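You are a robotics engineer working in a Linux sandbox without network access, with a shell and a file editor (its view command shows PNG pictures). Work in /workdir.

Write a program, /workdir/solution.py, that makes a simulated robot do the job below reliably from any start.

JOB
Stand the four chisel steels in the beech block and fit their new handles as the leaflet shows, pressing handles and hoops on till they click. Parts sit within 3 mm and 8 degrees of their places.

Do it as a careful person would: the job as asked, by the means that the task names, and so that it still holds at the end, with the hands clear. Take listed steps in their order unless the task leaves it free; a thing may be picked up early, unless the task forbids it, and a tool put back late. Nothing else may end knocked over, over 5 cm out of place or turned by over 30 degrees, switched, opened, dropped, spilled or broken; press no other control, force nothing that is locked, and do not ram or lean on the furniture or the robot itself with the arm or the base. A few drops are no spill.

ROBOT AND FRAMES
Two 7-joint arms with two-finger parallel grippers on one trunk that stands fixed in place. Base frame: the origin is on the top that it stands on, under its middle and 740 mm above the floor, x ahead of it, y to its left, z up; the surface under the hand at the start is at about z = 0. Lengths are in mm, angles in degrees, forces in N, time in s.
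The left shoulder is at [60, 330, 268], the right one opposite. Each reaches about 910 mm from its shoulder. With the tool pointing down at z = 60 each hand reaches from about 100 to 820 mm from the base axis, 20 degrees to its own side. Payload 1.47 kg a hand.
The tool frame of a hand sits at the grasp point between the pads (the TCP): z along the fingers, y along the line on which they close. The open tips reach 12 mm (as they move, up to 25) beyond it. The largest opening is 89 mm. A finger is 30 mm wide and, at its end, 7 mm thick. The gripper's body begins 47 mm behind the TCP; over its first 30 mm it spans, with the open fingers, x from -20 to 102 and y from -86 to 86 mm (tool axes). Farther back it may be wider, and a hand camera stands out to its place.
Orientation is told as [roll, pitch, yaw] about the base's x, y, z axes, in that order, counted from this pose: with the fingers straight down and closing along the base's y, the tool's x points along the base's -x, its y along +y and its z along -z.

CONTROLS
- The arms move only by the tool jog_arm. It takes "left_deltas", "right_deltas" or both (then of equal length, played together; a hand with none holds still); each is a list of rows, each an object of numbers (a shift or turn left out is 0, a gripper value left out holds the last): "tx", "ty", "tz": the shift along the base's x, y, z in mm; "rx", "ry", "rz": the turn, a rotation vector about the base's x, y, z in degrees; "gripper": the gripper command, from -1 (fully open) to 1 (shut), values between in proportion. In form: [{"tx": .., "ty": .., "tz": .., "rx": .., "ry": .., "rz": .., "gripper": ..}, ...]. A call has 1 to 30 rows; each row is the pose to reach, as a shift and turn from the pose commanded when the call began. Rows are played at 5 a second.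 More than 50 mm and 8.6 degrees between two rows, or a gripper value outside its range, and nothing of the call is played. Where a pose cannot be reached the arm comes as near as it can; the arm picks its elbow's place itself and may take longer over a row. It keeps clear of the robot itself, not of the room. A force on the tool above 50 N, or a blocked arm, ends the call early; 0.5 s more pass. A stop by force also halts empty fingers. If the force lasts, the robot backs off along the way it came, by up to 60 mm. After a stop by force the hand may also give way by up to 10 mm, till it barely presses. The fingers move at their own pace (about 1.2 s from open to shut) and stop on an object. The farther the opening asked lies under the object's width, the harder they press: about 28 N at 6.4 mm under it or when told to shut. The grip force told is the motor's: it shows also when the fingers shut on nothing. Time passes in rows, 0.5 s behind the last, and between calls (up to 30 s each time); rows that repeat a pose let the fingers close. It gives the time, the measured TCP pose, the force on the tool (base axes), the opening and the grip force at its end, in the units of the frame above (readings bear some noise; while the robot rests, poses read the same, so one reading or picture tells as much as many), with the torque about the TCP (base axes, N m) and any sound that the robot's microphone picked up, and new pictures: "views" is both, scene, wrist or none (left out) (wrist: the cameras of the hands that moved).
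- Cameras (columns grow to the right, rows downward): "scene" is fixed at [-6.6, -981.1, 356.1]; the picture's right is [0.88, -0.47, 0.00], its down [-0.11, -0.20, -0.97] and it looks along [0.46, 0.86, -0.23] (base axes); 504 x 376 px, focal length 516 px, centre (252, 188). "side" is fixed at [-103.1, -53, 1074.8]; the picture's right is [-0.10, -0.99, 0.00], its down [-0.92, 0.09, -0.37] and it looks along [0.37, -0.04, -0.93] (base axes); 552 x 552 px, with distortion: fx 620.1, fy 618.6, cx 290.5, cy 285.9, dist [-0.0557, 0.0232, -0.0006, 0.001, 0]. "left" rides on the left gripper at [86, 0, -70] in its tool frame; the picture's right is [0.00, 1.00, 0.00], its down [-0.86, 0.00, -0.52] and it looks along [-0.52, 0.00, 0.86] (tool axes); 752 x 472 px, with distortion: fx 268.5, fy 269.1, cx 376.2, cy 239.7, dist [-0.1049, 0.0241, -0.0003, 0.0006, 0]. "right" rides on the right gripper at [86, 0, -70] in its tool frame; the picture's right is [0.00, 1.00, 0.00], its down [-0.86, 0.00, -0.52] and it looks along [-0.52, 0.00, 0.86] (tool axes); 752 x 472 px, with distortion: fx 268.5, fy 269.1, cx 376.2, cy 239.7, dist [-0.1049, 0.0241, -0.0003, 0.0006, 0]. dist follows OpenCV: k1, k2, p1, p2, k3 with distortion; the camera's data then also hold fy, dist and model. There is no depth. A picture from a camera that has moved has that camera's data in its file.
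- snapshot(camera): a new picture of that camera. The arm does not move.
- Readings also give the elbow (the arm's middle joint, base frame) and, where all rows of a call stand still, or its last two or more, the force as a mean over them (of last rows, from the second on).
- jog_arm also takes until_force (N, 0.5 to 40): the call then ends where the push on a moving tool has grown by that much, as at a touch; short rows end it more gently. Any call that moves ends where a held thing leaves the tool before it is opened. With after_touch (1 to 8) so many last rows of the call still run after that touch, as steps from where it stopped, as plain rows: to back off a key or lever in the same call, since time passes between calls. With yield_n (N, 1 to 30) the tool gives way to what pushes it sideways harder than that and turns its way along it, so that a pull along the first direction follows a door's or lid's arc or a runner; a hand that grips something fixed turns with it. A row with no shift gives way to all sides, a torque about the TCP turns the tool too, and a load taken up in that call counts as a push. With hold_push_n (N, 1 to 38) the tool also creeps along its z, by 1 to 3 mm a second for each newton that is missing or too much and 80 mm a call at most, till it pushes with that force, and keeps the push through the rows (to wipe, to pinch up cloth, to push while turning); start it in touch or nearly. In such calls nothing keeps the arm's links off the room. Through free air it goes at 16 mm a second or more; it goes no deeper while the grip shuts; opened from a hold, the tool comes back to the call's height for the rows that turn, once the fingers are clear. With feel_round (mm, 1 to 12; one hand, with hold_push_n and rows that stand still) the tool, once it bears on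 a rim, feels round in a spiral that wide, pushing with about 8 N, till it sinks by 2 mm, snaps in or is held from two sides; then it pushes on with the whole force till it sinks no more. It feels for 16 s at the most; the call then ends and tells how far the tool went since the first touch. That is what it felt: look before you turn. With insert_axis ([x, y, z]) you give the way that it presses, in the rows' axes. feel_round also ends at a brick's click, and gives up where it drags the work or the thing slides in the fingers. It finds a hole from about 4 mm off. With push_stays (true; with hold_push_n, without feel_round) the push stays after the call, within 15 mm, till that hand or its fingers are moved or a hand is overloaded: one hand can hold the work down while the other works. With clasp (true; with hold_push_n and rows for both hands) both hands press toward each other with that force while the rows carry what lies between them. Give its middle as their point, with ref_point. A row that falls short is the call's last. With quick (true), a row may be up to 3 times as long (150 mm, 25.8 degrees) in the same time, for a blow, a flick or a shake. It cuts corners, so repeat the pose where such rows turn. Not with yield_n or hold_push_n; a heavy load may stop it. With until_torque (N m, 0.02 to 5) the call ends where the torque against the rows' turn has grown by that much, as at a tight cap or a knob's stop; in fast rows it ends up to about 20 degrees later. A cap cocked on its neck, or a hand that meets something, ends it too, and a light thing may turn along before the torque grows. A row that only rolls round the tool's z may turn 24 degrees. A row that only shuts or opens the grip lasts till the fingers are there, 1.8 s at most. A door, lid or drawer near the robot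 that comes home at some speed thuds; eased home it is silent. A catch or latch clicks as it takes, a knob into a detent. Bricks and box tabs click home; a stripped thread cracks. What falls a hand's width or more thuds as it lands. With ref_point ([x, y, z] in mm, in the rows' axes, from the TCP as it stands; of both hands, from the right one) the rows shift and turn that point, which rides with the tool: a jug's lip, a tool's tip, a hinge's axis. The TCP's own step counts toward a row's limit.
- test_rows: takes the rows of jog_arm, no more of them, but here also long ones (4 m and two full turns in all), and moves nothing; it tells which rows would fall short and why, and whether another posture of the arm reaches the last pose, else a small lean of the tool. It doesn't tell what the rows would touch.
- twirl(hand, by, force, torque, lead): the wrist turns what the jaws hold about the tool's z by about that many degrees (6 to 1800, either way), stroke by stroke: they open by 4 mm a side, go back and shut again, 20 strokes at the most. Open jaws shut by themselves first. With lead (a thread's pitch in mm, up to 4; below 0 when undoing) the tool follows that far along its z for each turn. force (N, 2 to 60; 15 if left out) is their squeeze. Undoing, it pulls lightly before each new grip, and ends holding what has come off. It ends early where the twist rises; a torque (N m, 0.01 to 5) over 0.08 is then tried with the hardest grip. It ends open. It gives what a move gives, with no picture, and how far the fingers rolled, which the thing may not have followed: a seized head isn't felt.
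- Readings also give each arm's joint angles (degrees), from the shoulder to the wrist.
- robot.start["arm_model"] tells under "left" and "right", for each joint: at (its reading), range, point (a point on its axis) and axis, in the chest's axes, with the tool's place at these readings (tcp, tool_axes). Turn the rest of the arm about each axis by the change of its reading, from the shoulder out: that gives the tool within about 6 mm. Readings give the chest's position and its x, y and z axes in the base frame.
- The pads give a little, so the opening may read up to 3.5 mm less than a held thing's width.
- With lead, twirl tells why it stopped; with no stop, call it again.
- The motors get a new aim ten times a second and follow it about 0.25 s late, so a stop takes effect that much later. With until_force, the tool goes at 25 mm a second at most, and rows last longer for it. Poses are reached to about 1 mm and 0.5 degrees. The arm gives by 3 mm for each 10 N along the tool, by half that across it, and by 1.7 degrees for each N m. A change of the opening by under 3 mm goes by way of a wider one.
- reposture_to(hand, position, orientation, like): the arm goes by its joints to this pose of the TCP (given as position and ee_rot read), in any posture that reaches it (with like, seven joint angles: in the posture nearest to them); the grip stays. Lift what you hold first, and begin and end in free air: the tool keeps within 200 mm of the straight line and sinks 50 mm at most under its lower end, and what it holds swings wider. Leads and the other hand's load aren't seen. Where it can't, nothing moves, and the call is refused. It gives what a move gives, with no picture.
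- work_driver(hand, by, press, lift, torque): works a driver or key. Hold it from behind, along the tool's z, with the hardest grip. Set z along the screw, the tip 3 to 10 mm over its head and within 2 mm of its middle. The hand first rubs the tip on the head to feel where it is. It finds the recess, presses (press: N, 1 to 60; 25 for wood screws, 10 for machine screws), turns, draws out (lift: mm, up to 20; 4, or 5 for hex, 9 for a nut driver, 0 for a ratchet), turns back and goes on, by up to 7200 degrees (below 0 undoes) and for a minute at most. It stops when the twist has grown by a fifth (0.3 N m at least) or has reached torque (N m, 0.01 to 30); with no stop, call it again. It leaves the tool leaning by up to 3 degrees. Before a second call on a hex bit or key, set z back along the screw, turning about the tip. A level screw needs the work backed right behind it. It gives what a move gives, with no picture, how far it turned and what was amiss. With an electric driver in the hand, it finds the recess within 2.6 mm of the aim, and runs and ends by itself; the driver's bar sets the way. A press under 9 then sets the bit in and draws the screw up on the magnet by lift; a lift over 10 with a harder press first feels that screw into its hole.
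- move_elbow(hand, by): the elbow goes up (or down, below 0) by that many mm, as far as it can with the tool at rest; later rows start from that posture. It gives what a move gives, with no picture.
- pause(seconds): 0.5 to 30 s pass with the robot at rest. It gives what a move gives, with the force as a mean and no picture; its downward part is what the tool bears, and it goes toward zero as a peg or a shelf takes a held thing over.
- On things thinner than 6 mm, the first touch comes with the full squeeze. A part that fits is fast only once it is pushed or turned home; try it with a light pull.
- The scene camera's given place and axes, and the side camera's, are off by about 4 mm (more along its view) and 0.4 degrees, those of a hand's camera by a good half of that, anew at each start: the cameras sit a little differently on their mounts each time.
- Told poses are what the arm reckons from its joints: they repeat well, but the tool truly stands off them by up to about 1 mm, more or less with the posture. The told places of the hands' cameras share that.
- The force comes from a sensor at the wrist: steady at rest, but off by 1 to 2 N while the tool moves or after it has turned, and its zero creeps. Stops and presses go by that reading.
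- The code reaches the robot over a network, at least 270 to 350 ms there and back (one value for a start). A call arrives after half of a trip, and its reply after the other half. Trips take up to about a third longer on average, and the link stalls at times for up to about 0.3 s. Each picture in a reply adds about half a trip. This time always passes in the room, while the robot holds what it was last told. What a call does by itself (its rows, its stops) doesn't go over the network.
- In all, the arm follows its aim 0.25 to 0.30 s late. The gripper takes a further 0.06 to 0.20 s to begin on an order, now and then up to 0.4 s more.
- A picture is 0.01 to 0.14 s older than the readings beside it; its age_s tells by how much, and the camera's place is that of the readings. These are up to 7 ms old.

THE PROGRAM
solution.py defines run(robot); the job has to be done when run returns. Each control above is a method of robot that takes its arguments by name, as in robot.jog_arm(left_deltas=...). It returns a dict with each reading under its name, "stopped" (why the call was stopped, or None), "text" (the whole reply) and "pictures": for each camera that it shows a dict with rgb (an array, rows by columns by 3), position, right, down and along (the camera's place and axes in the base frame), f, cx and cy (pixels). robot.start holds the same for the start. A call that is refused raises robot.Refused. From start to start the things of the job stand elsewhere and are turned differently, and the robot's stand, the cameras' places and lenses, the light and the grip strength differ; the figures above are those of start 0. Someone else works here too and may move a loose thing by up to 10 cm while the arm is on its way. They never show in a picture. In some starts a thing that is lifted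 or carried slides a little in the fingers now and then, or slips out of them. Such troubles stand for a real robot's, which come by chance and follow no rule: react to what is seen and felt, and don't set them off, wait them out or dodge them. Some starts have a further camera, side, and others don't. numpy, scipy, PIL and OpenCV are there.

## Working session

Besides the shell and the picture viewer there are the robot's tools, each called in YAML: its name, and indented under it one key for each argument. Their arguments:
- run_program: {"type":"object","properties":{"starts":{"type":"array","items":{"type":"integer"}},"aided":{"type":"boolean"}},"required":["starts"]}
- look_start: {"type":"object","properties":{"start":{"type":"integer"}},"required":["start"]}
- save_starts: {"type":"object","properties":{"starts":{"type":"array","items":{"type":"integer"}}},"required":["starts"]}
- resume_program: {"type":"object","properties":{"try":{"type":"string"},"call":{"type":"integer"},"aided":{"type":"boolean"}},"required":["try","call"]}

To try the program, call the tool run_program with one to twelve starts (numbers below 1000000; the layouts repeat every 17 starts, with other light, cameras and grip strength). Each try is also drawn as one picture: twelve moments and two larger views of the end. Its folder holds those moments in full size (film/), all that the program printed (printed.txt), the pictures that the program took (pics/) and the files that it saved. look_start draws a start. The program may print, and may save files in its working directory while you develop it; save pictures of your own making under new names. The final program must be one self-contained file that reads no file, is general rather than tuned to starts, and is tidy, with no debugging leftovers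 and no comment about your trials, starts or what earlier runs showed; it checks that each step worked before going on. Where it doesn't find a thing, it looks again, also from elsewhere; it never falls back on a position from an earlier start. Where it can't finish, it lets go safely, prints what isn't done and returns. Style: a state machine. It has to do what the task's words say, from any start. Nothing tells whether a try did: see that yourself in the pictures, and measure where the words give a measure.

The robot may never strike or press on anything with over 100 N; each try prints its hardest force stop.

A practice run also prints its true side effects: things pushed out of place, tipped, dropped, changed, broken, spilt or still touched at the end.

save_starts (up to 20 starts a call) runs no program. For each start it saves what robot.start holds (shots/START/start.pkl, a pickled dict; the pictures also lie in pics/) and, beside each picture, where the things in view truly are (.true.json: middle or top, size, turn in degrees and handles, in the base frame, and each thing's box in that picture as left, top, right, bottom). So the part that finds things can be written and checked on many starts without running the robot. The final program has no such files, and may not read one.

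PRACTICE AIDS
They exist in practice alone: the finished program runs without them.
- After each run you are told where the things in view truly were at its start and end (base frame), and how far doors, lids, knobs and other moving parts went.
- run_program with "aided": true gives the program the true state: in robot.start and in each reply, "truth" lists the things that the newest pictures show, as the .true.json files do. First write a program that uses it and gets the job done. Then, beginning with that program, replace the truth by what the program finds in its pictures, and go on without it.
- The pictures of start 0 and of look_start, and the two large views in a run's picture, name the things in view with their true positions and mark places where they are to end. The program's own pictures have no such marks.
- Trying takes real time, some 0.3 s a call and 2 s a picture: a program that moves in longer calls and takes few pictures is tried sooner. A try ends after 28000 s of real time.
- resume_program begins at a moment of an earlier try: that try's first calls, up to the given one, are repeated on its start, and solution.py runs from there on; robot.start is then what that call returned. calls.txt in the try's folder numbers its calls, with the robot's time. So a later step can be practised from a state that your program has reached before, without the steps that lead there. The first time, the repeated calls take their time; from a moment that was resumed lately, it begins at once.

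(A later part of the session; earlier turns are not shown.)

run_program:
  starts: [143,134,160,177,151,168,139,156,162,152,149,141]
  aided: true

```text
start 143: the program ran to its end; ended at 1656 s after 747 calls; force stops 0; side effects: none; picture: runs/036_start143/film.png
truly, at the start (base frame, mm): narrow chisel steel middle [469.0, 135.0, 88.0], turned -90.0 degrees; brass ferrule middle [171.0, 86.0, 8.0], turned 127.0 degrees; medium chisel steel middle [389.0, 215.0, 88.0], turned -90.0 degrees; brass ferrule middle [525.0, 162.0, 13.0], turned 63.0 degrees; wide chisel steel middle [469.0, 215.0, 88.0], turned -90.0 degrees; brass ferrule middle [546.0, 209.0, 8.0], turned 68.0 degrees; broadest chisel steel middle [502.0, 301.0, 10.0], turned -99.0 degrees; brass ferrule middle [156.0, 203.0, 8.0], turned -20.0 degrees; ash handle middle [447.0, -117.0, 69.0], turned 76.0 degrees; steel hoop middle [220.0, -146.0, 18.0], turned -157.0 degrees; boxwood handle middle [464.0, -238.0, 69.0], turned 21.0 degrees; steel hoop middle [414.0, -284.0, 18.0], turned 89.0 degrees; stained handle middle [466.0, -59.0, 69.0], turned -174.0 degrees; steel hoop middle [208.0, -309.0, 14.0], turned 37.0 degrees; walnut handle middle [463.0, -183.0, 69.0], turned 71.0 degrees; steel hoop middle [244.0, -484.0, 18.0], turned -121.0 degrees
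truly, at the end (base frame, mm): narrow chisel steel middle [334.0, 17.0, 100.0], turned -88.0 degrees; brass ferrule middle [334.0, -139.0, 148.0], turned 82.0 degrees; medium chisel steel middle [334.0, -61.0, 100.0], turned -90.0 degrees; brass ferrule middle [334.0, -216.0, 148.0], turned 174.0 degrees; wide chisel steel middle [334.0, -139.0, 100.0], turned -90.0 degrees; brass ferrule middle [334.0, -61.0, 148.0], turned 22.0 degrees; broadest chisel steel middle [334.0, -217.0, 100.0], turned -90.0 degrees; brass ferrule middle [334.0, 17.0, 148.0], turned -22.0 degrees; ash handle middle [333.0, 17.0, 200.0], turned 91.0 degrees; steel hoop middle [333.0, -61.0, 249.0], turned -143.0 degrees; boxwood handle middle [334.0, -61.0, 200.0], turned 50.0 degrees; steel hoop middle [333.0, 17.0, 249.0], turned 134.0 degrees; stained handle middle [334.0, -139.0, 200.0], turned -173.0 degrees; steel hoop middle [333.0, -217.0, 249.0], turned 44.0 degrees; walnut handle middle [334.0, -217.0, 200.0], turned 70.0 degrees; steel hoop middle [333.0, -139.0, 249.0], turned -46.0 degrees
#109 align: the 30 mm steel doesn't sit in the fingers as it should
#113 align: the 30 mm steel doesn't sit in the fingers as it should
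#117 align: the 30 mm steel doesn't sit in the fingers as it should
#122 lay_over: the right arm fell short of its goal
#123 try_again: the right arm fell short of its goal
#747 All four chisels are fitted.
24 troubles calls 747 t 1656 cpu 138 MB 235

start 134: the program ran to its end; ended at 749 s after 407 calls; force stops 0; side effects: none; picture: runs/036_start134/film.png
truly, at the start (base frame, mm): narrow chisel steel middle [469.0, 185.0, 88.0], turned -90.0 degrees; brass ferrule middle [175.0, 50.0, 8.0], turned 91.0 degrees; medium chisel steel middle [389.0, 265.0, 88.0], turned -90.0 degrees; brass ferrule middle [166.0, 225.0, 8.0], turned -95.0 degrees; wide chisel steel middle [469.0, 265.0, 88.0], turned -90.0 degrees; brass ferrule middle [332.0, 138.0, 20.0], turned 177.0 degrees; broadest chisel steel middle [318.0, 277.0, 21.0], turned -162.0 degrees; brass ferrule middle [201.0, 285.0, 8.0], turned -17.0 degrees; ash handle middle [220.0, -233.0, 69.0], turned -63.0 degrees; steel hoop middle [508.0, -55.0, 18.0], turned -61.0 degrees; boxwood handle middle [232.0, -434.0, 69.0], turned -16.0 degrees; steel hoop middle [139.0, -103.0, 6.0], turned 72.0 degrees; stained handle middle [500.0, 45.0, 69.0], turned 80.0 degrees; steel hoop middle [235.0, 8.0, 18.0], turned -23.0 degrees; walnut handle middle [573.0, -501.0, 15.0], turned -81.0 degrees; steel hoop middle [328.0, -454.0, 6.0], turned -167.0 degrees
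truly, at the end (base frame, mm): narrow chisel steel middle [336.0, 67.0, 100.0], turned -89.0 degrees; brass ferrule middle [337.0, -89.0, 148.0], turned 105.0 degrees; medium chisel steel middle [336.0, -11.0, 100.0], turned -91.0 degrees; brass ferrule middle [337.0, -12.0, 148.0], turned -96.0 degrees; wide chisel steel middle [336.0, -89.0, 100.0], turned -91.0 degrees; brass ferrule middle [338.0, 68.0, 148.0], turned 162.0 degrees; broadest chisel steel middle [336.0, -167.0, 100.0], turned 90.0 degrees; brass ferrule middle [123.0, 280.0, 8.0], turned -11.0 degrees; ash handle middle [220.0, -233.0, 69.0], turned -63.0 degrees; steel hoop middle [508.0, -55.0, 18.0], turned -61.0 degrees; boxwood handle middle [232.0, -434.0, 69.0], turned -16.0 degrees; steel hoop middle [139.0, -103.0, 6.0], turned 72.0 degrees; stained handle middle [500.0, 45.0, 69.0], turned 80.0 degrees; steel hoop middle [235.0, 8.0, 18.0], turned -23.0 degrees; walnut handle middle [573.0, -501.0, 15.0], turned -81.0 degrees; steel hoop middle [328.0, -454.0, 6.0], turned -167.0 degrees
#107 align: the 30 mm steel doesn't sit in the fingers as it should
#167 take: the fingers did not get hold of the ferrule
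#203 approach: the left arm can't get there
#210 approach: the left arm can't get there
#217 approach: the left arm can't get there
ABORTED
31 troubles calls 407 t 748 cpu 112 MB 230

start 160: the program ran to its end; ended at 1322 s after 590 calls; force stops 0; side effects: none; picture: runs/036_start160/film.png
truly, at the start (base frame, mm): narrow chisel steel middle [469.0, 135.0, 88.0], turned -90.0 degrees; brass ferrule middle [171.0, 86.0, 8.0], turned 127.0 degrees; medium chisel steel middle [389.0, 215.0, 88.0], turned -90.0 degrees; brass ferrule middle [525.0, 162.0, 13.0], turned 63.0 degrees; wide chisel steel middle [469.0, 215.0, 88.0], turned -90.0 degrees; brass ferrule middle [546.0, 209.0, 8.0], turned 68.0 degrees; broadest chisel steel middle [502.0, 301.0, 10.0], turned -99.0 degrees; brass ferrule middle [156.0, 203.0, 8.0], turned -20.0 degrees; ash handle middle [447.0, -117.0, 69.0], turned 76.0 degrees; steel hoop middle [220.0, -146.0, 18.0], turned -157.0 degrees; boxwood handle middle [464.0, -238.0, 69.0], turned 21.0 degrees; steel hoop middle [414.0, -284.0, 18.0], turned 89.0 degrees; stained handle middle [466.0, -59.0, 69.0], turned -174.0 degrees; steel hoop middle [208.0, -309.0, 14.0], turned 37.0 degrees; walnut handle middle [463.0, -183.0, 69.0], turned 71.0 degrees; steel hoop middle [244.0, -484.0, 18.0], turned -121.0 degrees
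truly, at the end (base frame, mm): narrow chisel steel middle [335.0, 17.0, 100.0], turned -86.0 degrees; brass ferrule middle [335.0, -139.0, 148.0], turned 85.0 degrees; medium chisel steel middle [334.0, -61.0, 100.0], turned -90.0 degrees; brass ferrule middle [336.0, -217.0, 148.0], turned 172.0 degrees; wide chisel steel middle [335.0, -139.0, 100.0], turned -90.0 degrees; brass ferrule middle [334.0, -60.0, 148.0], turned 23.0 degrees; broadest chisel steel middle [336.0, -217.0, 100.0], turned -90.0 degrees; brass ferrule middle [336.0, 17.0, 148.0], turned -21.0 degrees; ash handle middle [336.0, 17.0, 200.0], turned 92.0 degrees; steel hoop middle [334.0, -139.0, 249.0], turned -140.0 degrees; boxwood handle middle [334.0, -61.0, 200.0], turned 50.0 degrees; steel hoop middle [337.0, 18.0, 249.0], turned 134.0 degrees; stained handle middle [334.0, -139.0, 200.0], turned -174.0 degrees; steel hoop middle [336.0, -217.0, 249.0], turned 46.0 degrees; walnut handle middle [336.0, -217.0, 200.0], turned 71.0 degrees; steel hoop middle [334.0, -61.0, 249.0], turned -30.0 degrees
#111 the 30 mm steel stopped 40 mm short of its seat
#118 the 30 mm steel stopped 41 mm short of its seat
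#124 the 30 mm steel stopped 41 mm short of its seat
#130 the 30 mm steel stopped 41 mm short of its seat
#136 the 30 mm steel stopped 41 mm short of its seat
#590 All four chisels are fitted.
11 troubles calls 590 t 1321 cpu 114 MB 230

start 177: the program ran to its end; ended at 1436 s after 621 calls; force stops 0; side effects: none; picture: runs/036_start177/film.png
truly, at the start (base frame, mm): narrow chisel steel middle [469.0, 135.0, 88.0], turned -90.0 degrees; brass ferrule middle [171.0, 86.0, 8.0], turned 127.0 degrees; medium chisel steel middle [389.0, 215.0, 88.0], turned -90.0 degrees; brass ferrule middle [525.0, 162.0, 13.0], turned 63.0 degrees; wide chisel steel middle [469.0, 215.0, 88.0], turned -90.0 degrees; brass ferrule middle [546.0, 209.0, 8.0], turned 68.0 degrees; broadest chisel steel middle [502.0, 301.0, 10.0], turned -99.0 degrees; brass ferrule middle [156.0, 203.0, 8.0], turned -20.0 degrees; ash handle middle [447.0, -117.0, 69.0], turned 76.0 degrees; steel hoop middle [220.0, -146.0, 18.0], turned -157.0 degrees; boxwood handle middle [464.0, -238.0, 69.0], turned 21.0 degrees; steel hoop middle [414.0, -284.0, 18.0], turned 89.0 degrees; stained handle middle [466.0, -59.0, 69.0], turned -174.0 degrees; steel hoop middle [208.0, -309.0, 14.0], turned 37.0 degrees; walnut handle middle [463.0, -183.0, 69.0], turned 71.0 degrees; steel hoop middle [244.0, -484.0, 18.0], turned -121.0 degrees
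truly, at the end (base frame, mm): narrow chisel steel middle [334.0, 17.0, 100.0], turned -90.0 degrees; brass ferrule middle [334.0, -139.0, 148.0], turned 82.0 degrees; medium chisel steel middle [334.0, -61.0, 100.0], turned -90.0 degrees; brass ferrule middle [335.0, -217.0, 148.0], turned -129.0 degrees; wide chisel steel middle [335.0, -139.0, 100.0], turned -90.0 degrees; brass ferrule middle [335.0, 17.0, 148.0], turned 37.0 degrees; broadest chisel steel middle [335.0, -217.0, 100.0], turned 90.0 degrees; brass ferrule middle [334.0, -61.0, 148.0], turned -21.0 degrees; ash handle middle [334.0, 17.0, 200.0], turned 91.0 degrees; steel hoop middle [335.0, -139.0, 249.0], turned -140.0 degrees; boxwood handle middle [334.0, -61.0, 200.0], turned 51.0 degrees; steel hoop middle [334.0, 17.0, 249.0], turned 134.0 degrees; stained handle middle [335.0, -139.0, 200.0], turned -173.0 degrees; steel hoop middle [335.0, -217.0, 249.0], turned 60.0 degrees; walnut handle middle [335.0, -217.0, 200.0], turned 71.0 degrees; steel hoop middle [334.0, -61.0, 249.0], turned -30.0 degrees
#113 the 30 mm steel stopped 44 mm short of its seat
#119 the 30 mm steel stopped 44 mm short of its seat
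#125 the 30 mm steel stopped 41 mm short of its seat
#131 the 30 mm steel stopped 44 mm short of its seat
#137 the 30 mm steel stopped 44 mm short of its seat
#621 All four chisels are fitted.
11 troubles calls 621 t 1436 cpu 111 MB 246

start 151: the program ran to its end; ended at 961 s after 426 calls; force stops 0; side effects: none; picture: runs/036_start151/film.png
truly, at the start (base frame, mm): narrow chisel steel middle [469.0, 185.0, 88.0], turned -90.0 degrees; brass ferrule middle [175.0, 50.0, 8.0], turned 91.0 degrees; medium chisel steel middle [389.0, 265.0, 88.0], turned -90.0 degrees; brass ferrule middle [166.0, 225.0, 8.0], turned -95.0 degrees; wide chisel steel middle [469.0, 265.0, 88.0], turned -90.0 degrees; brass ferrule middle [332.0, 138.0, 20.0], turned 177.0 degrees; broadest chisel steel middle [318.0, 277.0, 21.0], turned -162.0 degrees; brass ferrule middle [201.0, 285.0, 8.0], turned -17.0 degrees; ash handle middle [220.0, -233.0, 69.0], turned -63.0 degrees; steel hoop middle [508.0, -55.0, 18.0], turned -61.0 degrees; boxwood handle middle [232.0, -434.0, 69.0], turned -17.0 degrees; steel hoop middle [139.0, -103.0, 6.0], turned 72.0 degrees; stained handle middle [500.0, 45.0, 69.0], turned 80.0 degrees; steel hoop middle [235.0, 8.0, 18.0], turned -24.0 degrees; walnut handle middle [573.0, -501.0, 15.0], turned -81.0 degrees; steel hoop middle [328.0, -454.0, 6.0], turned -167.0 degrees
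truly, at the end (base frame, mm): narrow chisel steel middle [334.0, 67.0, 100.0], turned -90.0 degrees; brass ferrule middle [334.0, -11.0, 148.0], turned 107.0 degrees; medium chisel steel middle [334.0, -11.0, 100.0], turned -90.0 degrees; brass ferrule middle [335.0, -168.0, 148.0], turned -170.0 degrees; wide chisel steel middle [334.0, -89.0, 100.0], turned -90.0 degrees; brass ferrule middle [335.0, 67.0, 148.0], turned 161.0 degrees; broadest chisel steel middle [336.0, -167.0, 100.0], turned 90.0 degrees; brass ferrule middle [334.0, -90.0, 148.0], turned -65.0 degrees; ash handle middle [334.0, 67.0, 200.0], turned -33.0 degrees; steel hoop middle [336.0, -167.0, 249.0], turned -61.0 degrees; boxwood handle middle [333.0, -11.0, 200.0], turned -2.0 degrees; steel hoop middle [333.0, -11.0, 249.0], turned 101.0 degrees; stained handle middle [333.0, -89.0, 200.0], turned 50.0 degrees; steel hoop middle [333.0, -89.0, 249.0], turned -25.0 degrees; walnut handle middle [336.0, -167.0, 200.0], turned -60.0 degrees; steel hoop middle [334.0, 67.0, 249.0], turned -92.0 degrees
#426 All four chisels are fitted.
0 troubles calls 426 t 961 cpu 82 MB 228

start 168: the program ran to its end; ended at 990 s after 435 calls; force stops 0; side effects: none; picture: runs/036_start168/film.png
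truly, at the start (base frame, mm): narrow chisel steel middle [469.0, 185.0, 88.0], turned -90.0 degrees; brass ferrule middle [175.0, 50.0, 8.0], turned 91.0 degrees; medium chisel steel middle [389.0, 265.0, 88.0], turned -90.0 degrees; brass ferrule middle [166.0, 225.0, 8.0], turned -95.0 degrees; wide chisel steel middle [469.0, 265.0, 88.0], turned -90.0 degrees; brass ferrule middle [332.0, 138.0, 20.0], turned 177.0 degrees; broadest chisel steel middle [318.0, 277.0, 21.0], turned -162.0 degrees; brass ferrule middle [201.0, 285.0, 8.0], turned -17.0 degrees; ash handle middle [220.0, -233.0, 69.0], turned -63.0 degrees; steel hoop middle [508.0, -55.0, 18.0], turned -61.0 degrees; boxwood handle middle [232.0, -434.0, 69.0], turned -16.0 degrees; steel hoop middle [139.0, -103.0, 6.0], turned 72.0 degrees; stained handle middle [500.0, 45.0, 69.0], turned 80.0 degrees; steel hoop middle [235.0, 8.0, 18.0], turned -23.0 degrees; walnut handle middle [573.0, -501.0, 15.0], turned -81.0 degrees; steel hoop middle [328.0, -454.0, 6.0], turned -167.0 degrees
truly, at the end (base frame, mm): narrow chisel steel middle [334.0, 67.0, 100.0], turned -90.0 degrees; brass ferrule middle [334.0, -167.0, 148.0], turned 90.0 degrees; medium chisel steel middle [334.0, -10.0, 100.0], turned -90.0 degrees; brass ferrule middle [334.0, -11.0, 148.0], turned -96.0 degrees; wide chisel steel middle [334.0, -89.0, 100.0], turned -90.0 degrees; brass ferrule middle [334.0, 67.0, 148.0], turned 162.0 degrees; broadest chisel steel middle [334.0, -166.0, 100.0], turned 90.0 degrees; brass ferrule middle [334.0, -89.0, 148.0], turned -64.0 degrees; ash handle middle [333.0, 67.0, 200.0], turned -33.0 degrees; steel hoop middle [333.0, -166.0, 249.0], turned -60.0 degrees; boxwood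 handle middle [334.0, -10.0, 200.0], turned -16.0 degrees; steel hoop middle [333.0, -10.0, 249.0], turned 103.0 degrees; stained handle middle [334.0, -89.0, 200.0], turned 50.0 degrees; steel hoop middle [333.0, 67.0, 249.0], turned -8.0 degrees; walnut handle middle [333.0, -166.0, 200.0], turned -60.0 degrees; steel hoop middle [334.0, -89.0, 249.0], turned -107.0 degrees
#105 align: the 30 mm steel doesn't sit in the fingers as it should
#435 All four chisels are fitted.
1 troubles calls 435 t 990 cpu 71 MB 228

start 139: the program ran to its end; ended at 1130 s after 502 calls; force stops 0; side effects: none; picture: runs/036_start139/film.png
truly, at the start (base frame, mm): narrow chisel steel middle [469.0, 235.0, 88.0], turned -90.0 degrees; brass ferrule middle [526.0, 243.0, 14.0], turned -76.0 degrees; medium chisel steel middle [389.0, 315.0, 88.0], turned -90.0 degrees; brass ferrule middle [217.0, 329.0, 20.0], turned 4.0 degrees; wide chisel steel middle [469.0, 315.0, 88.0], turned -90.0 degrees; brass ferrule middle [427.0, 365.0, 20.0], turned 178.0 degrees; broadest chisel steel middle [249.0, 96.0, 20.0], turned -148.0 degrees; brass ferrule middle [491.0, 109.0, 20.0], turned 115.0 degrees; ash handle middle [443.0, -261.0, 69.0], turned -43.0 degrees; steel hoop middle [251.0, -444.0, 6.0], turned 114.0 degrees; boxwood handle middle [218.0, -109.0, 69.0], turned -164.0 degrees; steel hoop middle [398.0, -429.0, 6.0], turned 4.0 degrees; stained handle middle [293.0, -238.0, 69.0], turned -29.0 degrees; steel hoop middle [461.0, -85.0, 18.0], turned 143.0 degrees; walnut handle middle [472.0, -371.0, 69.0], turned -118.0 degrees; steel hoop middle [463.0, -142.0, 18.0], turned 94.0 degrees
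truly, at the end (base frame, mm): narrow chisel steel middle [334.0, 117.0, 100.0], turned -90.0 degrees; brass ferrule middle [334.0, -118.0, 148.0], turned -149.0 degrees; medium chisel steel middle [334.0, 39.0, 100.0], turned -90.0 degrees; brass ferrule middle [334.0, -39.0, 148.0], turned -56.0 degrees; wide chisel steel middle [334.0, -39.0, 100.0], turned -90.0 degrees; brass ferrule middle [334.0, 39.0, 148.0], turned 132.0 degrees; broadest chisel steel middle [334.0, -117.0, 100.0], turned -90.0 degrees; brass ferrule middle [334.0, 117.0, 148.0], turned 100.0 degrees; ash handle middle [333.0, 117.0, 200.0], turned 2.0 degrees; steel hoop middle [334.0, -39.0, 249.0], turned -172.0 degrees; boxwood handle middle [334.0, 39.0, 200.0], turned -179.0 degrees; steel hoop middle [333.0, -117.0, 249.0], turned 171.0 degrees; stained handle middle [334.0, -39.0, 200.0], turned -13.0 degrees; steel hoop middle [333.0, 39.0, 249.0], turned 158.0 degrees; walnut handle middle [334.0, -117.0, 200.0], turned -73.0 degrees; steel hoop middle [333.0, 117.0, 249.0], turned 124.0 degrees
#103 carry: the left arm was stopped: stopped in row 3 (left hand): the held thing le
#105 a 30 mm steel is not where it was
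#502 All four chisels are fitted.
2 troubles calls 502 t 1130 cpu 90 MB 244

start 156: the program ran to its end; ended at 1267 s after 534 calls; force stops 0; side effects: none; picture: runs/036_start156/film.png
truly, at the start (base frame, mm): narrow chisel steel middle [469.0, 235.0, 88.0], turned -90.0 degrees; brass ferrule middle [526.0, 243.0, 14.0], turned -76.0 degrees; medium chisel steel middle [389.0, 315.0, 88.0], turned -90.0 degrees; brass ferrule middle [217.0, 329.0, 20.0], turned 4.0 degrees; wide chisel steel middle [469.0, 315.0, 88.0], turned -90.0 degrees; brass ferrule middle [427.0, 365.0, 20.0], turned 178.0 degrees; broadest chisel steel middle [249.0, 96.0, 20.0], turned -148.0 degrees; brass ferrule middle [491.0, 109.0, 20.0], turned 115.0 degrees; ash handle middle [443.0, -261.0, 69.0], turned -43.0 degrees; steel hoop middle [251.0, -444.0, 6.0], turned 114.0 degrees; boxwood handle middle [218.0, -109.0, 69.0], turned -164.0 degrees; steel hoop middle [398.0, -429.0, 6.0], turned 4.0 degrees; stained handle middle [293.0, -238.0, 69.0], turned -29.0 degrees; steel hoop middle [461.0, -85.0, 18.0], turned 143.0 degrees; walnut handle middle [472.0, -371.0, 69.0], turned -118.0 degrees; steel hoop middle [463.0, -142.0, 18.0], turned 94.0 degrees
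truly, at the end (base frame, mm): narrow chisel steel middle [334.0, 117.0, 100.0], turned -90.0 degrees; brass ferrule middle [335.0, -118.0, 148.0], turned -149.0 degrees; medium chisel steel middle [334.0, 39.0, 100.0], turned -90.0 degrees; brass ferrule middle [335.0, -39.0, 148.0], turned -58.0 degrees; wide chisel steel middle [334.0, -39.0, 100.0], turned -90.0 degrees; brass ferrule middle [334.0, 39.0, 148.0], turned 133.0 degrees; broadest chisel steel middle [335.0, -117.0, 100.0], turned -90.0 degrees; brass ferrule middle [334.0, 117.0, 148.0], turned 100.0 degrees; ash handle middle [334.0, 117.0, 200.0], turned 2.0 degrees; steel hoop middle [334.0, -39.0, 249.0], turned -171.0 degrees; boxwood handle middle [334.0, 39.0, 200.0], turned -178.0 degrees; steel hoop middle [334.0, -117.0, 249.0], turned -112.0 degrees; stained handle middle [334.0, -39.0, 200.0], turned -13.0 degrees; steel hoop middle [333.0, 39.0, 249.0], turned 143.0 degrees; walnut handle middle [334.0, -117.0, 200.0], turned -72.0 degrees; steel hoop middle [333.0, 117.0, 249.0], turned 126.0 degrees
#102 take: the fingers did not get hold of the 30 mm steel
#534 All four chisels are fitted.
1 troubles calls 534 t 1267 cpu 86 MB 229

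start 162: the program ran to its end; ended at 1254 s after 531 calls; force stops 0; side effects: none; picture: runs/036_start162/film.png
truly, at the start (base frame, mm): narrow chisel steel middle [469.0, 385.0, 88.0], turned -90.0 degrees; brass ferrule middle [201.0, 119.0, 8.0], turned -102.0 degrees; medium chisel steel middle [389.0, 465.0, 88.0], turned -90.0 degrees; brass ferrule middle [397.0, 536.0, 20.0], turned -118.0 degrees; wide chisel steel middle [469.0, 465.0, 88.0], turned -90.0 degrees; brass ferrule middle [163.0, 367.0, 8.0], turned 171.0 degrees; broadest chisel steel middle [434.0, 217.0, 21.0], turned 133.0 degrees; brass ferrule middle [533.0, 464.0, 8.0], turned -45.0 degrees; ash handle middle [326.0, -194.0, 69.0], turned 3.0 degrees; steel hoop middle [125.0, 211.0, 6.0], turned -14.0 degrees; boxwood handle middle [432.0, 136.0, 69.0], turned 58.0 degrees; steel hoop middle [437.0, -295.0, 6.0], turned 178.0 degrees; stained handle middle [329.0, -49.0, 69.0], turned 54.0 degrees; steel hoop middle [229.0, 68.0, 18.0], turned -89.0 degrees; walnut handle middle [174.0, 64.0, 57.0], turned 57.0 degrees; steel hoop middle [412.0, -143.0, 18.0], turned 38.0 degrees
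truly, at the end (base frame, mm): narrow chisel steel middle [334.0, 267.0, 100.0], turned -90.0 degrees; brass ferrule middle [334.0, 189.0, 148.0], turned -71.0 degrees; medium chisel steel middle [334.0, 189.0, 100.0], turned -90.0 degrees; brass ferrule middle [334.0, 111.0, 148.0], turned 168.0 degrees; wide chisel steel middle [334.0, 111.0, 100.0], turned -90.0 degrees; brass ferrule middle [334.0, 32.0, 148.0], turned -175.0 degrees; broadest chisel steel middle [334.0, 33.0, 100.0], turned -90.0 degrees; brass ferrule middle [334.0, 267.0, 148.0], turned -90.0 degrees; ash handle middle [334.0, 267.0, 200.0], turned 48.0 degrees; steel hoop middle [334.0, 189.0, 249.0], turned 18.0 degrees; boxwood handle middle [334.0, 189.0, 200.0], turned 59.0 degrees; steel hoop middle [334.0, 33.0, 249.0], turned -131.0 degrees; stained handle middle [334.0, 111.0, 200.0], turned 69.0 degrees; steel hoop middle [334.0, 111.0, 249.0], turned -74.0 degrees; walnut handle middle [334.0, 33.0, 200.0], turned 71.0 degrees; steel hoop middle [333.0, 267.0, 249.0], turned 83.0 degrees
#110 the 30 mm steel stopped 42 mm short of its seat
#134 take: the left arm fell short of its goal
#135 try_again: the left arm fell short of its goal
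#136 try_again: the left arm fell short of its goal
#137 try_again: the left arm fell short of its goal
#531 All four chisels are fitted.
10 troubles calls 531 t 1254 cpu 86 MB 243

start 152: the program ran to its end; ended at 914 s after 334 calls; force stops 0; side effects: none; picture: runs/036_start152/film.png
truly, at the start (base frame, mm): narrow chisel steel middle [419.0, 285.0, 88.0], turned -90.0 degrees; brass ferrule middle [278.0, 430.0, 20.0], turned 158.0 degrees; medium chisel steel middle [339.0, 365.0, 88.0], turned -90.0 degrees; brass ferrule middle [399.0, 161.0, 20.0], turned 119.0 degrees; wide chisel steel middle [419.0, 365.0, 88.0], turned -90.0 degrees; brass ferrule middle [248.0, 324.0, 20.0], turned -38.0 degrees; broadest chisel steel middle [569.0, 433.0, 7.0], turned -52.0 degrees; brass ferrule middle [130.0, 88.0, 8.0], turned -4.0 degrees; ash handle middle [281.0, -196.0, 69.0], turned -175.0 degrees; steel hoop middle [158.0, 2.0, 14.0], turned -103.0 degrees; boxwood handle middle [43.0, -96.0, 15.0], turned 139.0 degrees; steel hoop middle [426.0, -64.0, 18.0], turned 118.0 degrees; stained handle middle [380.0, -332.0, 69.0], turned -33.0 degrees; steel hoop middle [379.0, 115.0, 18.0], turned -19.0 degrees; walnut handle middle [205.0, -323.0, 27.0], turned 96.0 degrees; steel hoop middle [556.0, -208.0, 6.0], turned 122.0 degrees
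truly, at the end (base frame, mm): narrow chisel steel middle [285.0, 167.0, 100.0], turned -85.0 degrees; brass ferrule middle [278.0, 430.0, 20.0], turned 158.0 degrees; medium chisel steel middle [338.0, 355.0, 116.0], turned -90.0 degrees; brass ferrule middle [399.0, 161.0, 20.0], turned 119.0 degrees; wide chisel steel middle [284.0, 11.0, 100.0], turned -90.0 degrees; brass ferrule middle [248.0, 324.0, 20.0], turned -38.0 degrees; broadest chisel steel middle [285.0, -67.0, 100.0], turned -90.0 degrees; brass ferrule middle [130.0, 88.0, 8.0], turned -4.0 degrees; ash handle middle [281.0, -196.0, 69.0], turned -175.0 degrees; steel hoop middle [158.0, 2.0, 14.0], turned -104.0 degrees; boxwood handle middle [43.0, -96.0, 15.0], turned 139.0 degrees; steel hoop middle [426.0, -64.0, 18.0], turned 118.0 degrees; stained handle middle [380.0, -332.0, 69.0], turned -33.0 degrees; steel hoop middle [379.0, 115.0, 18.0], turned -20.0 degrees; walnut handle middle [205.0, -323.0, 27.0], turned 96.0 degrees; steel hoop middle [556.0, -208.0, 6.0], turned 122.0 degrees
#68 carry: the left arm was stopped: stopped in row 5 (left hand): the held thing le
#70 a 16 mm steel is not where it was
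#144 take: the left arm was stopped: stopped in row 7 (left hand): the held thing lef
#146 a 30 mm steel is not where it was
#334 Not done: ferrule in slot 1, handle in slot 1, hoop in slot 1, 16 mm steel in sl
4 troubles calls 334 t 914 cpu 466 MB 259

start 149: the program ran to its end; ended at 1173 s after 506 calls; force stops 0; side effects: none; picture: runs/036_start149/film.png
truly, at the start (base frame, mm): narrow chisel steel middle [469.0, 335.0, 88.0], turned -90.0 degrees; brass ferrule middle [185.0, 388.0, 8.0], turned -116.0 degrees; medium chisel steel middle [389.0, 415.0, 88.0], turned -90.0 degrees; brass ferrule middle [285.0, 447.0, 20.0], turned -110.0 degrees; wide chisel steel middle [469.0, 415.0, 88.0], turned -90.0 degrees; brass ferrule middle [205.0, 118.0, 14.0], turned -52.0 degrees; broadest chisel steel middle [487.0, 29.0, 19.0], turned -27.0 degrees; brass ferrule middle [445.0, 112.0, 20.0], turned 49.0 degrees; ash handle middle [510.0, -61.0, 69.0], turned 7.0 degrees; steel hoop middle [223.0, -293.0, 14.0], turned 100.0 degrees; boxwood handle middle [187.0, -103.0, 57.0], turned -29.0 degrees; steel hoop middle [485.0, -242.0, 18.0], turned -1.0 degrees; stained handle middle [175.0, 82.0, 19.0], turned -67.0 degrees; steel hoop middle [330.0, -255.0, 18.0], turned -171.0 degrees; walnut handle middle [324.0, -311.0, 57.0], turned 14.0 degrees; steel hoop middle [237.0, -20.0, 18.0], turned -26.0 degrees
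truly, at the end (base frame, mm): narrow chisel steel middle [336.0, 217.0, 100.0], turned -90.0 degrees; brass ferrule middle [335.0, 61.0, 148.0], turned 167.0 degrees; medium chisel steel middle [336.0, 139.0, 100.0], turned -90.0 degrees; brass ferrule middle [335.0, 139.0, 148.0], turned -171.0 degrees; wide chisel steel middle [336.0, 61.0, 100.0], turned -90.0 degrees; brass ferrule middle [336.0, -17.0, 148.0], turned 0.0 degrees; broadest chisel steel middle [336.0, -17.0, 100.0], turned -90.0 degrees; brass ferrule middle [335.0, 217.0, 148.0], turned 52.0 degrees; ash handle middle [336.0, 217.0, 200.0], turned 39.0 degrees; steel hoop middle [337.0, -17.0, 249.0], turned 42.0 degrees; boxwood handle middle [336.0, 139.0, 200.0], turned 17.0 degrees; steel hoop middle [336.0, 61.0, 249.0], turned 45.0 degrees; stained handle middle [336.0, 61.0, 200.0], turned -44.0 degrees; steel hoop middle [337.0, 217.0, 249.0], turned -124.0 degrees; walnut handle middle [336.0, -17.0, 200.0], turned 59.0 degrees; steel hoop middle [336.0, 139.0, 249.0], turned -26.0 degrees
#506 All four chisels are fitted.
0 troubles calls 506 t 1172 cpu 88 MB 245

start 141: the program ran to its end; ended at 1116 s after 481 calls; force stops 0; side effects: none; picture: runs/036_start141/film.png
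truly, at the start (base frame, mm): narrow chisel steel middle [469.0, 135.0, 88.0], turned -90.0 degrees; brass ferrule middle [393.0, 281.0, 20.0], turned 178.0 degrees; medium chisel steel middle [389.0, 215.0, 88.0], turned -90.0 degrees; brass ferrule middle [271.0, 305.0, 12.0], turned -1.0 degrees; wide chisel steel middle [469.0, 215.0, 88.0], turned -90.0 degrees; brass ferrule middle [288.0, 92.0, 20.0], turned 154.0 degrees; broadest chisel steel middle [234.0, -37.0, 16.0], turned -51.0 degrees; brass ferrule middle [171.0, 44.0, 8.0], turned 8.0 degrees; ash handle middle [157.0, -128.0, 15.0], turned 79.0 degrees; steel hoop middle [249.0, -366.0, 18.0], turned 14.0 degrees; boxwood handle middle [424.0, -391.0, 69.0], turned -143.0 degrees; steel hoop middle [152.0, -225.0, 6.0], turned 19.0 degrees; stained handle middle [430.0, -182.0, 69.0], turned 146.0 degrees; steel hoop middle [470.0, -485.0, 18.0], turned -37.0 degrees; walnut handle middle [225.0, -481.0, 69.0], turned -178.0 degrees; steel hoop middle [181.0, -311.0, 6.0], turned 58.0 degrees
truly, at the end (base frame, mm): narrow chisel steel middle [334.0, 17.0, 100.0], turned -90.0 degrees; brass ferrule middle [335.0, -61.0, 148.0], turned 131.0 degrees; medium chisel steel middle [335.0, -61.0, 100.0], turned -90.0 degrees; brass ferrule middle [335.0, -217.0, 148.0], turned 143.0 degrees; wide chisel steel middle [335.0, -139.0, 100.0], turned -90.0 degrees; brass ferrule middle [335.0, 18.0, 148.0], turned 153.0 degrees; broadest chisel steel middle [335.0, -217.0, 100.0], turned -90.0 degrees; brass ferrule middle [335.0, -139.0, 148.0], turned 12.0 degrees; ash handle middle [334.0, 17.0, 200.0], turned 45.0 degrees; steel hoop middle [334.0, 17.0, 249.0], turned 73.0 degrees; boxwood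 handle middle [335.0, -61.0, 200.0], turned -98.0 degrees; steel hoop middle [334.0, -139.0, 249.0], turned 4.0 degrees; stained handle middle [334.0, -139.0, 200.0], turned 160.0 degrees; steel hoop middle [334.0, -217.0, 249.0], turned 6.0 degrees; walnut handle middle [334.0, -217.0, 200.0], turned 137.0 degrees; steel hoop middle [335.0, -61.0, 249.0], turned 88.0 degrees
#160 a ferrule is not where it was
#345 the handle stopped 27 mm short of its seat
#481 All four chisels are fitted.
2 troubles calls 481 t 1116 cpu 89 MB 241
```

```bash
cd /workdir && ls src dev && wc -l src/*.py && ls runs | tail -30
```

```text
dev:
__pycache__
base.py
build.sh
dbg.py
dims.py
found34.pkl
found35.pkl
found36.pkl
found37.pkl
found38.pkl
found39.pkl
found40.pkl
found41.pkl
found42.pkl
found43.pkl
found44.pkl
found45.pkl
found46.pkl
found47.pkl
found48.pkl
found49.pkl
found50.pkl
geo.py
grasps.py
hooks.py
ls_truth.py
mont.py
mos.py
off.py
plot.py
rec.py
rect.py
resume.txt
resume_sol.py
sub.py
t_b2.py
t_bev.py
t_bev2.py
t_block.py
t_cloth.py
t_cloth2.py
t_coll.py
t_coll2.py
t_coll3.py
t_cov.py
t_d2.py
t_d3.py
t_dim1.py
t_find.py
t_find2.py
t_flip.py
t_gate.py
t_hand.py
t_held.py
t_held2.py
t_held3.py
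t_leaf.py
t_leaf2.py
t_leaf3.py
t_lost.py
t_m44.py
t_m45.py
t_miss.py
t_ori.py
t_ori2.py
t_ori3.py
t_ori4.py
t_p70.py
t_p74.py
t_plan.py
t_plans.py
t_roll.py
t_route.py
t_seat.py
t_seat2.py
t_seat3.py
t_viv.py
truth.py
v.py
wrapper.py

src:
a_head.py
b_shapes.py
c_dims.py
d_view.py
e_arm.py
f_bench.py
g_mover.py
h_plan.py
i_job.py
   103 src/a_head.py
   135 src/b_shapes.py
   161 src/c_dims.py
   276 src/d_view.py
   161 src/e_arm.py
   518 src/f_bench.py
   159 src/g_mover.py
   303 src/h_plan.py
   454 src/i_job.py
  2270 total
032_start130
033_start110
033_start127
033_start128
033_start130
034_start2
035_start131
035_start132
035_start133
035_start134
035_start135
035_start136
035_start137
035_start142
035_start143
035_start144
035_start145
035_start147
036_start134
036_start139
036_start141
036_start143
036_start149
036_start151
036_start152
036_start156
036_start160
036_start162
036_start168
036_start177
```

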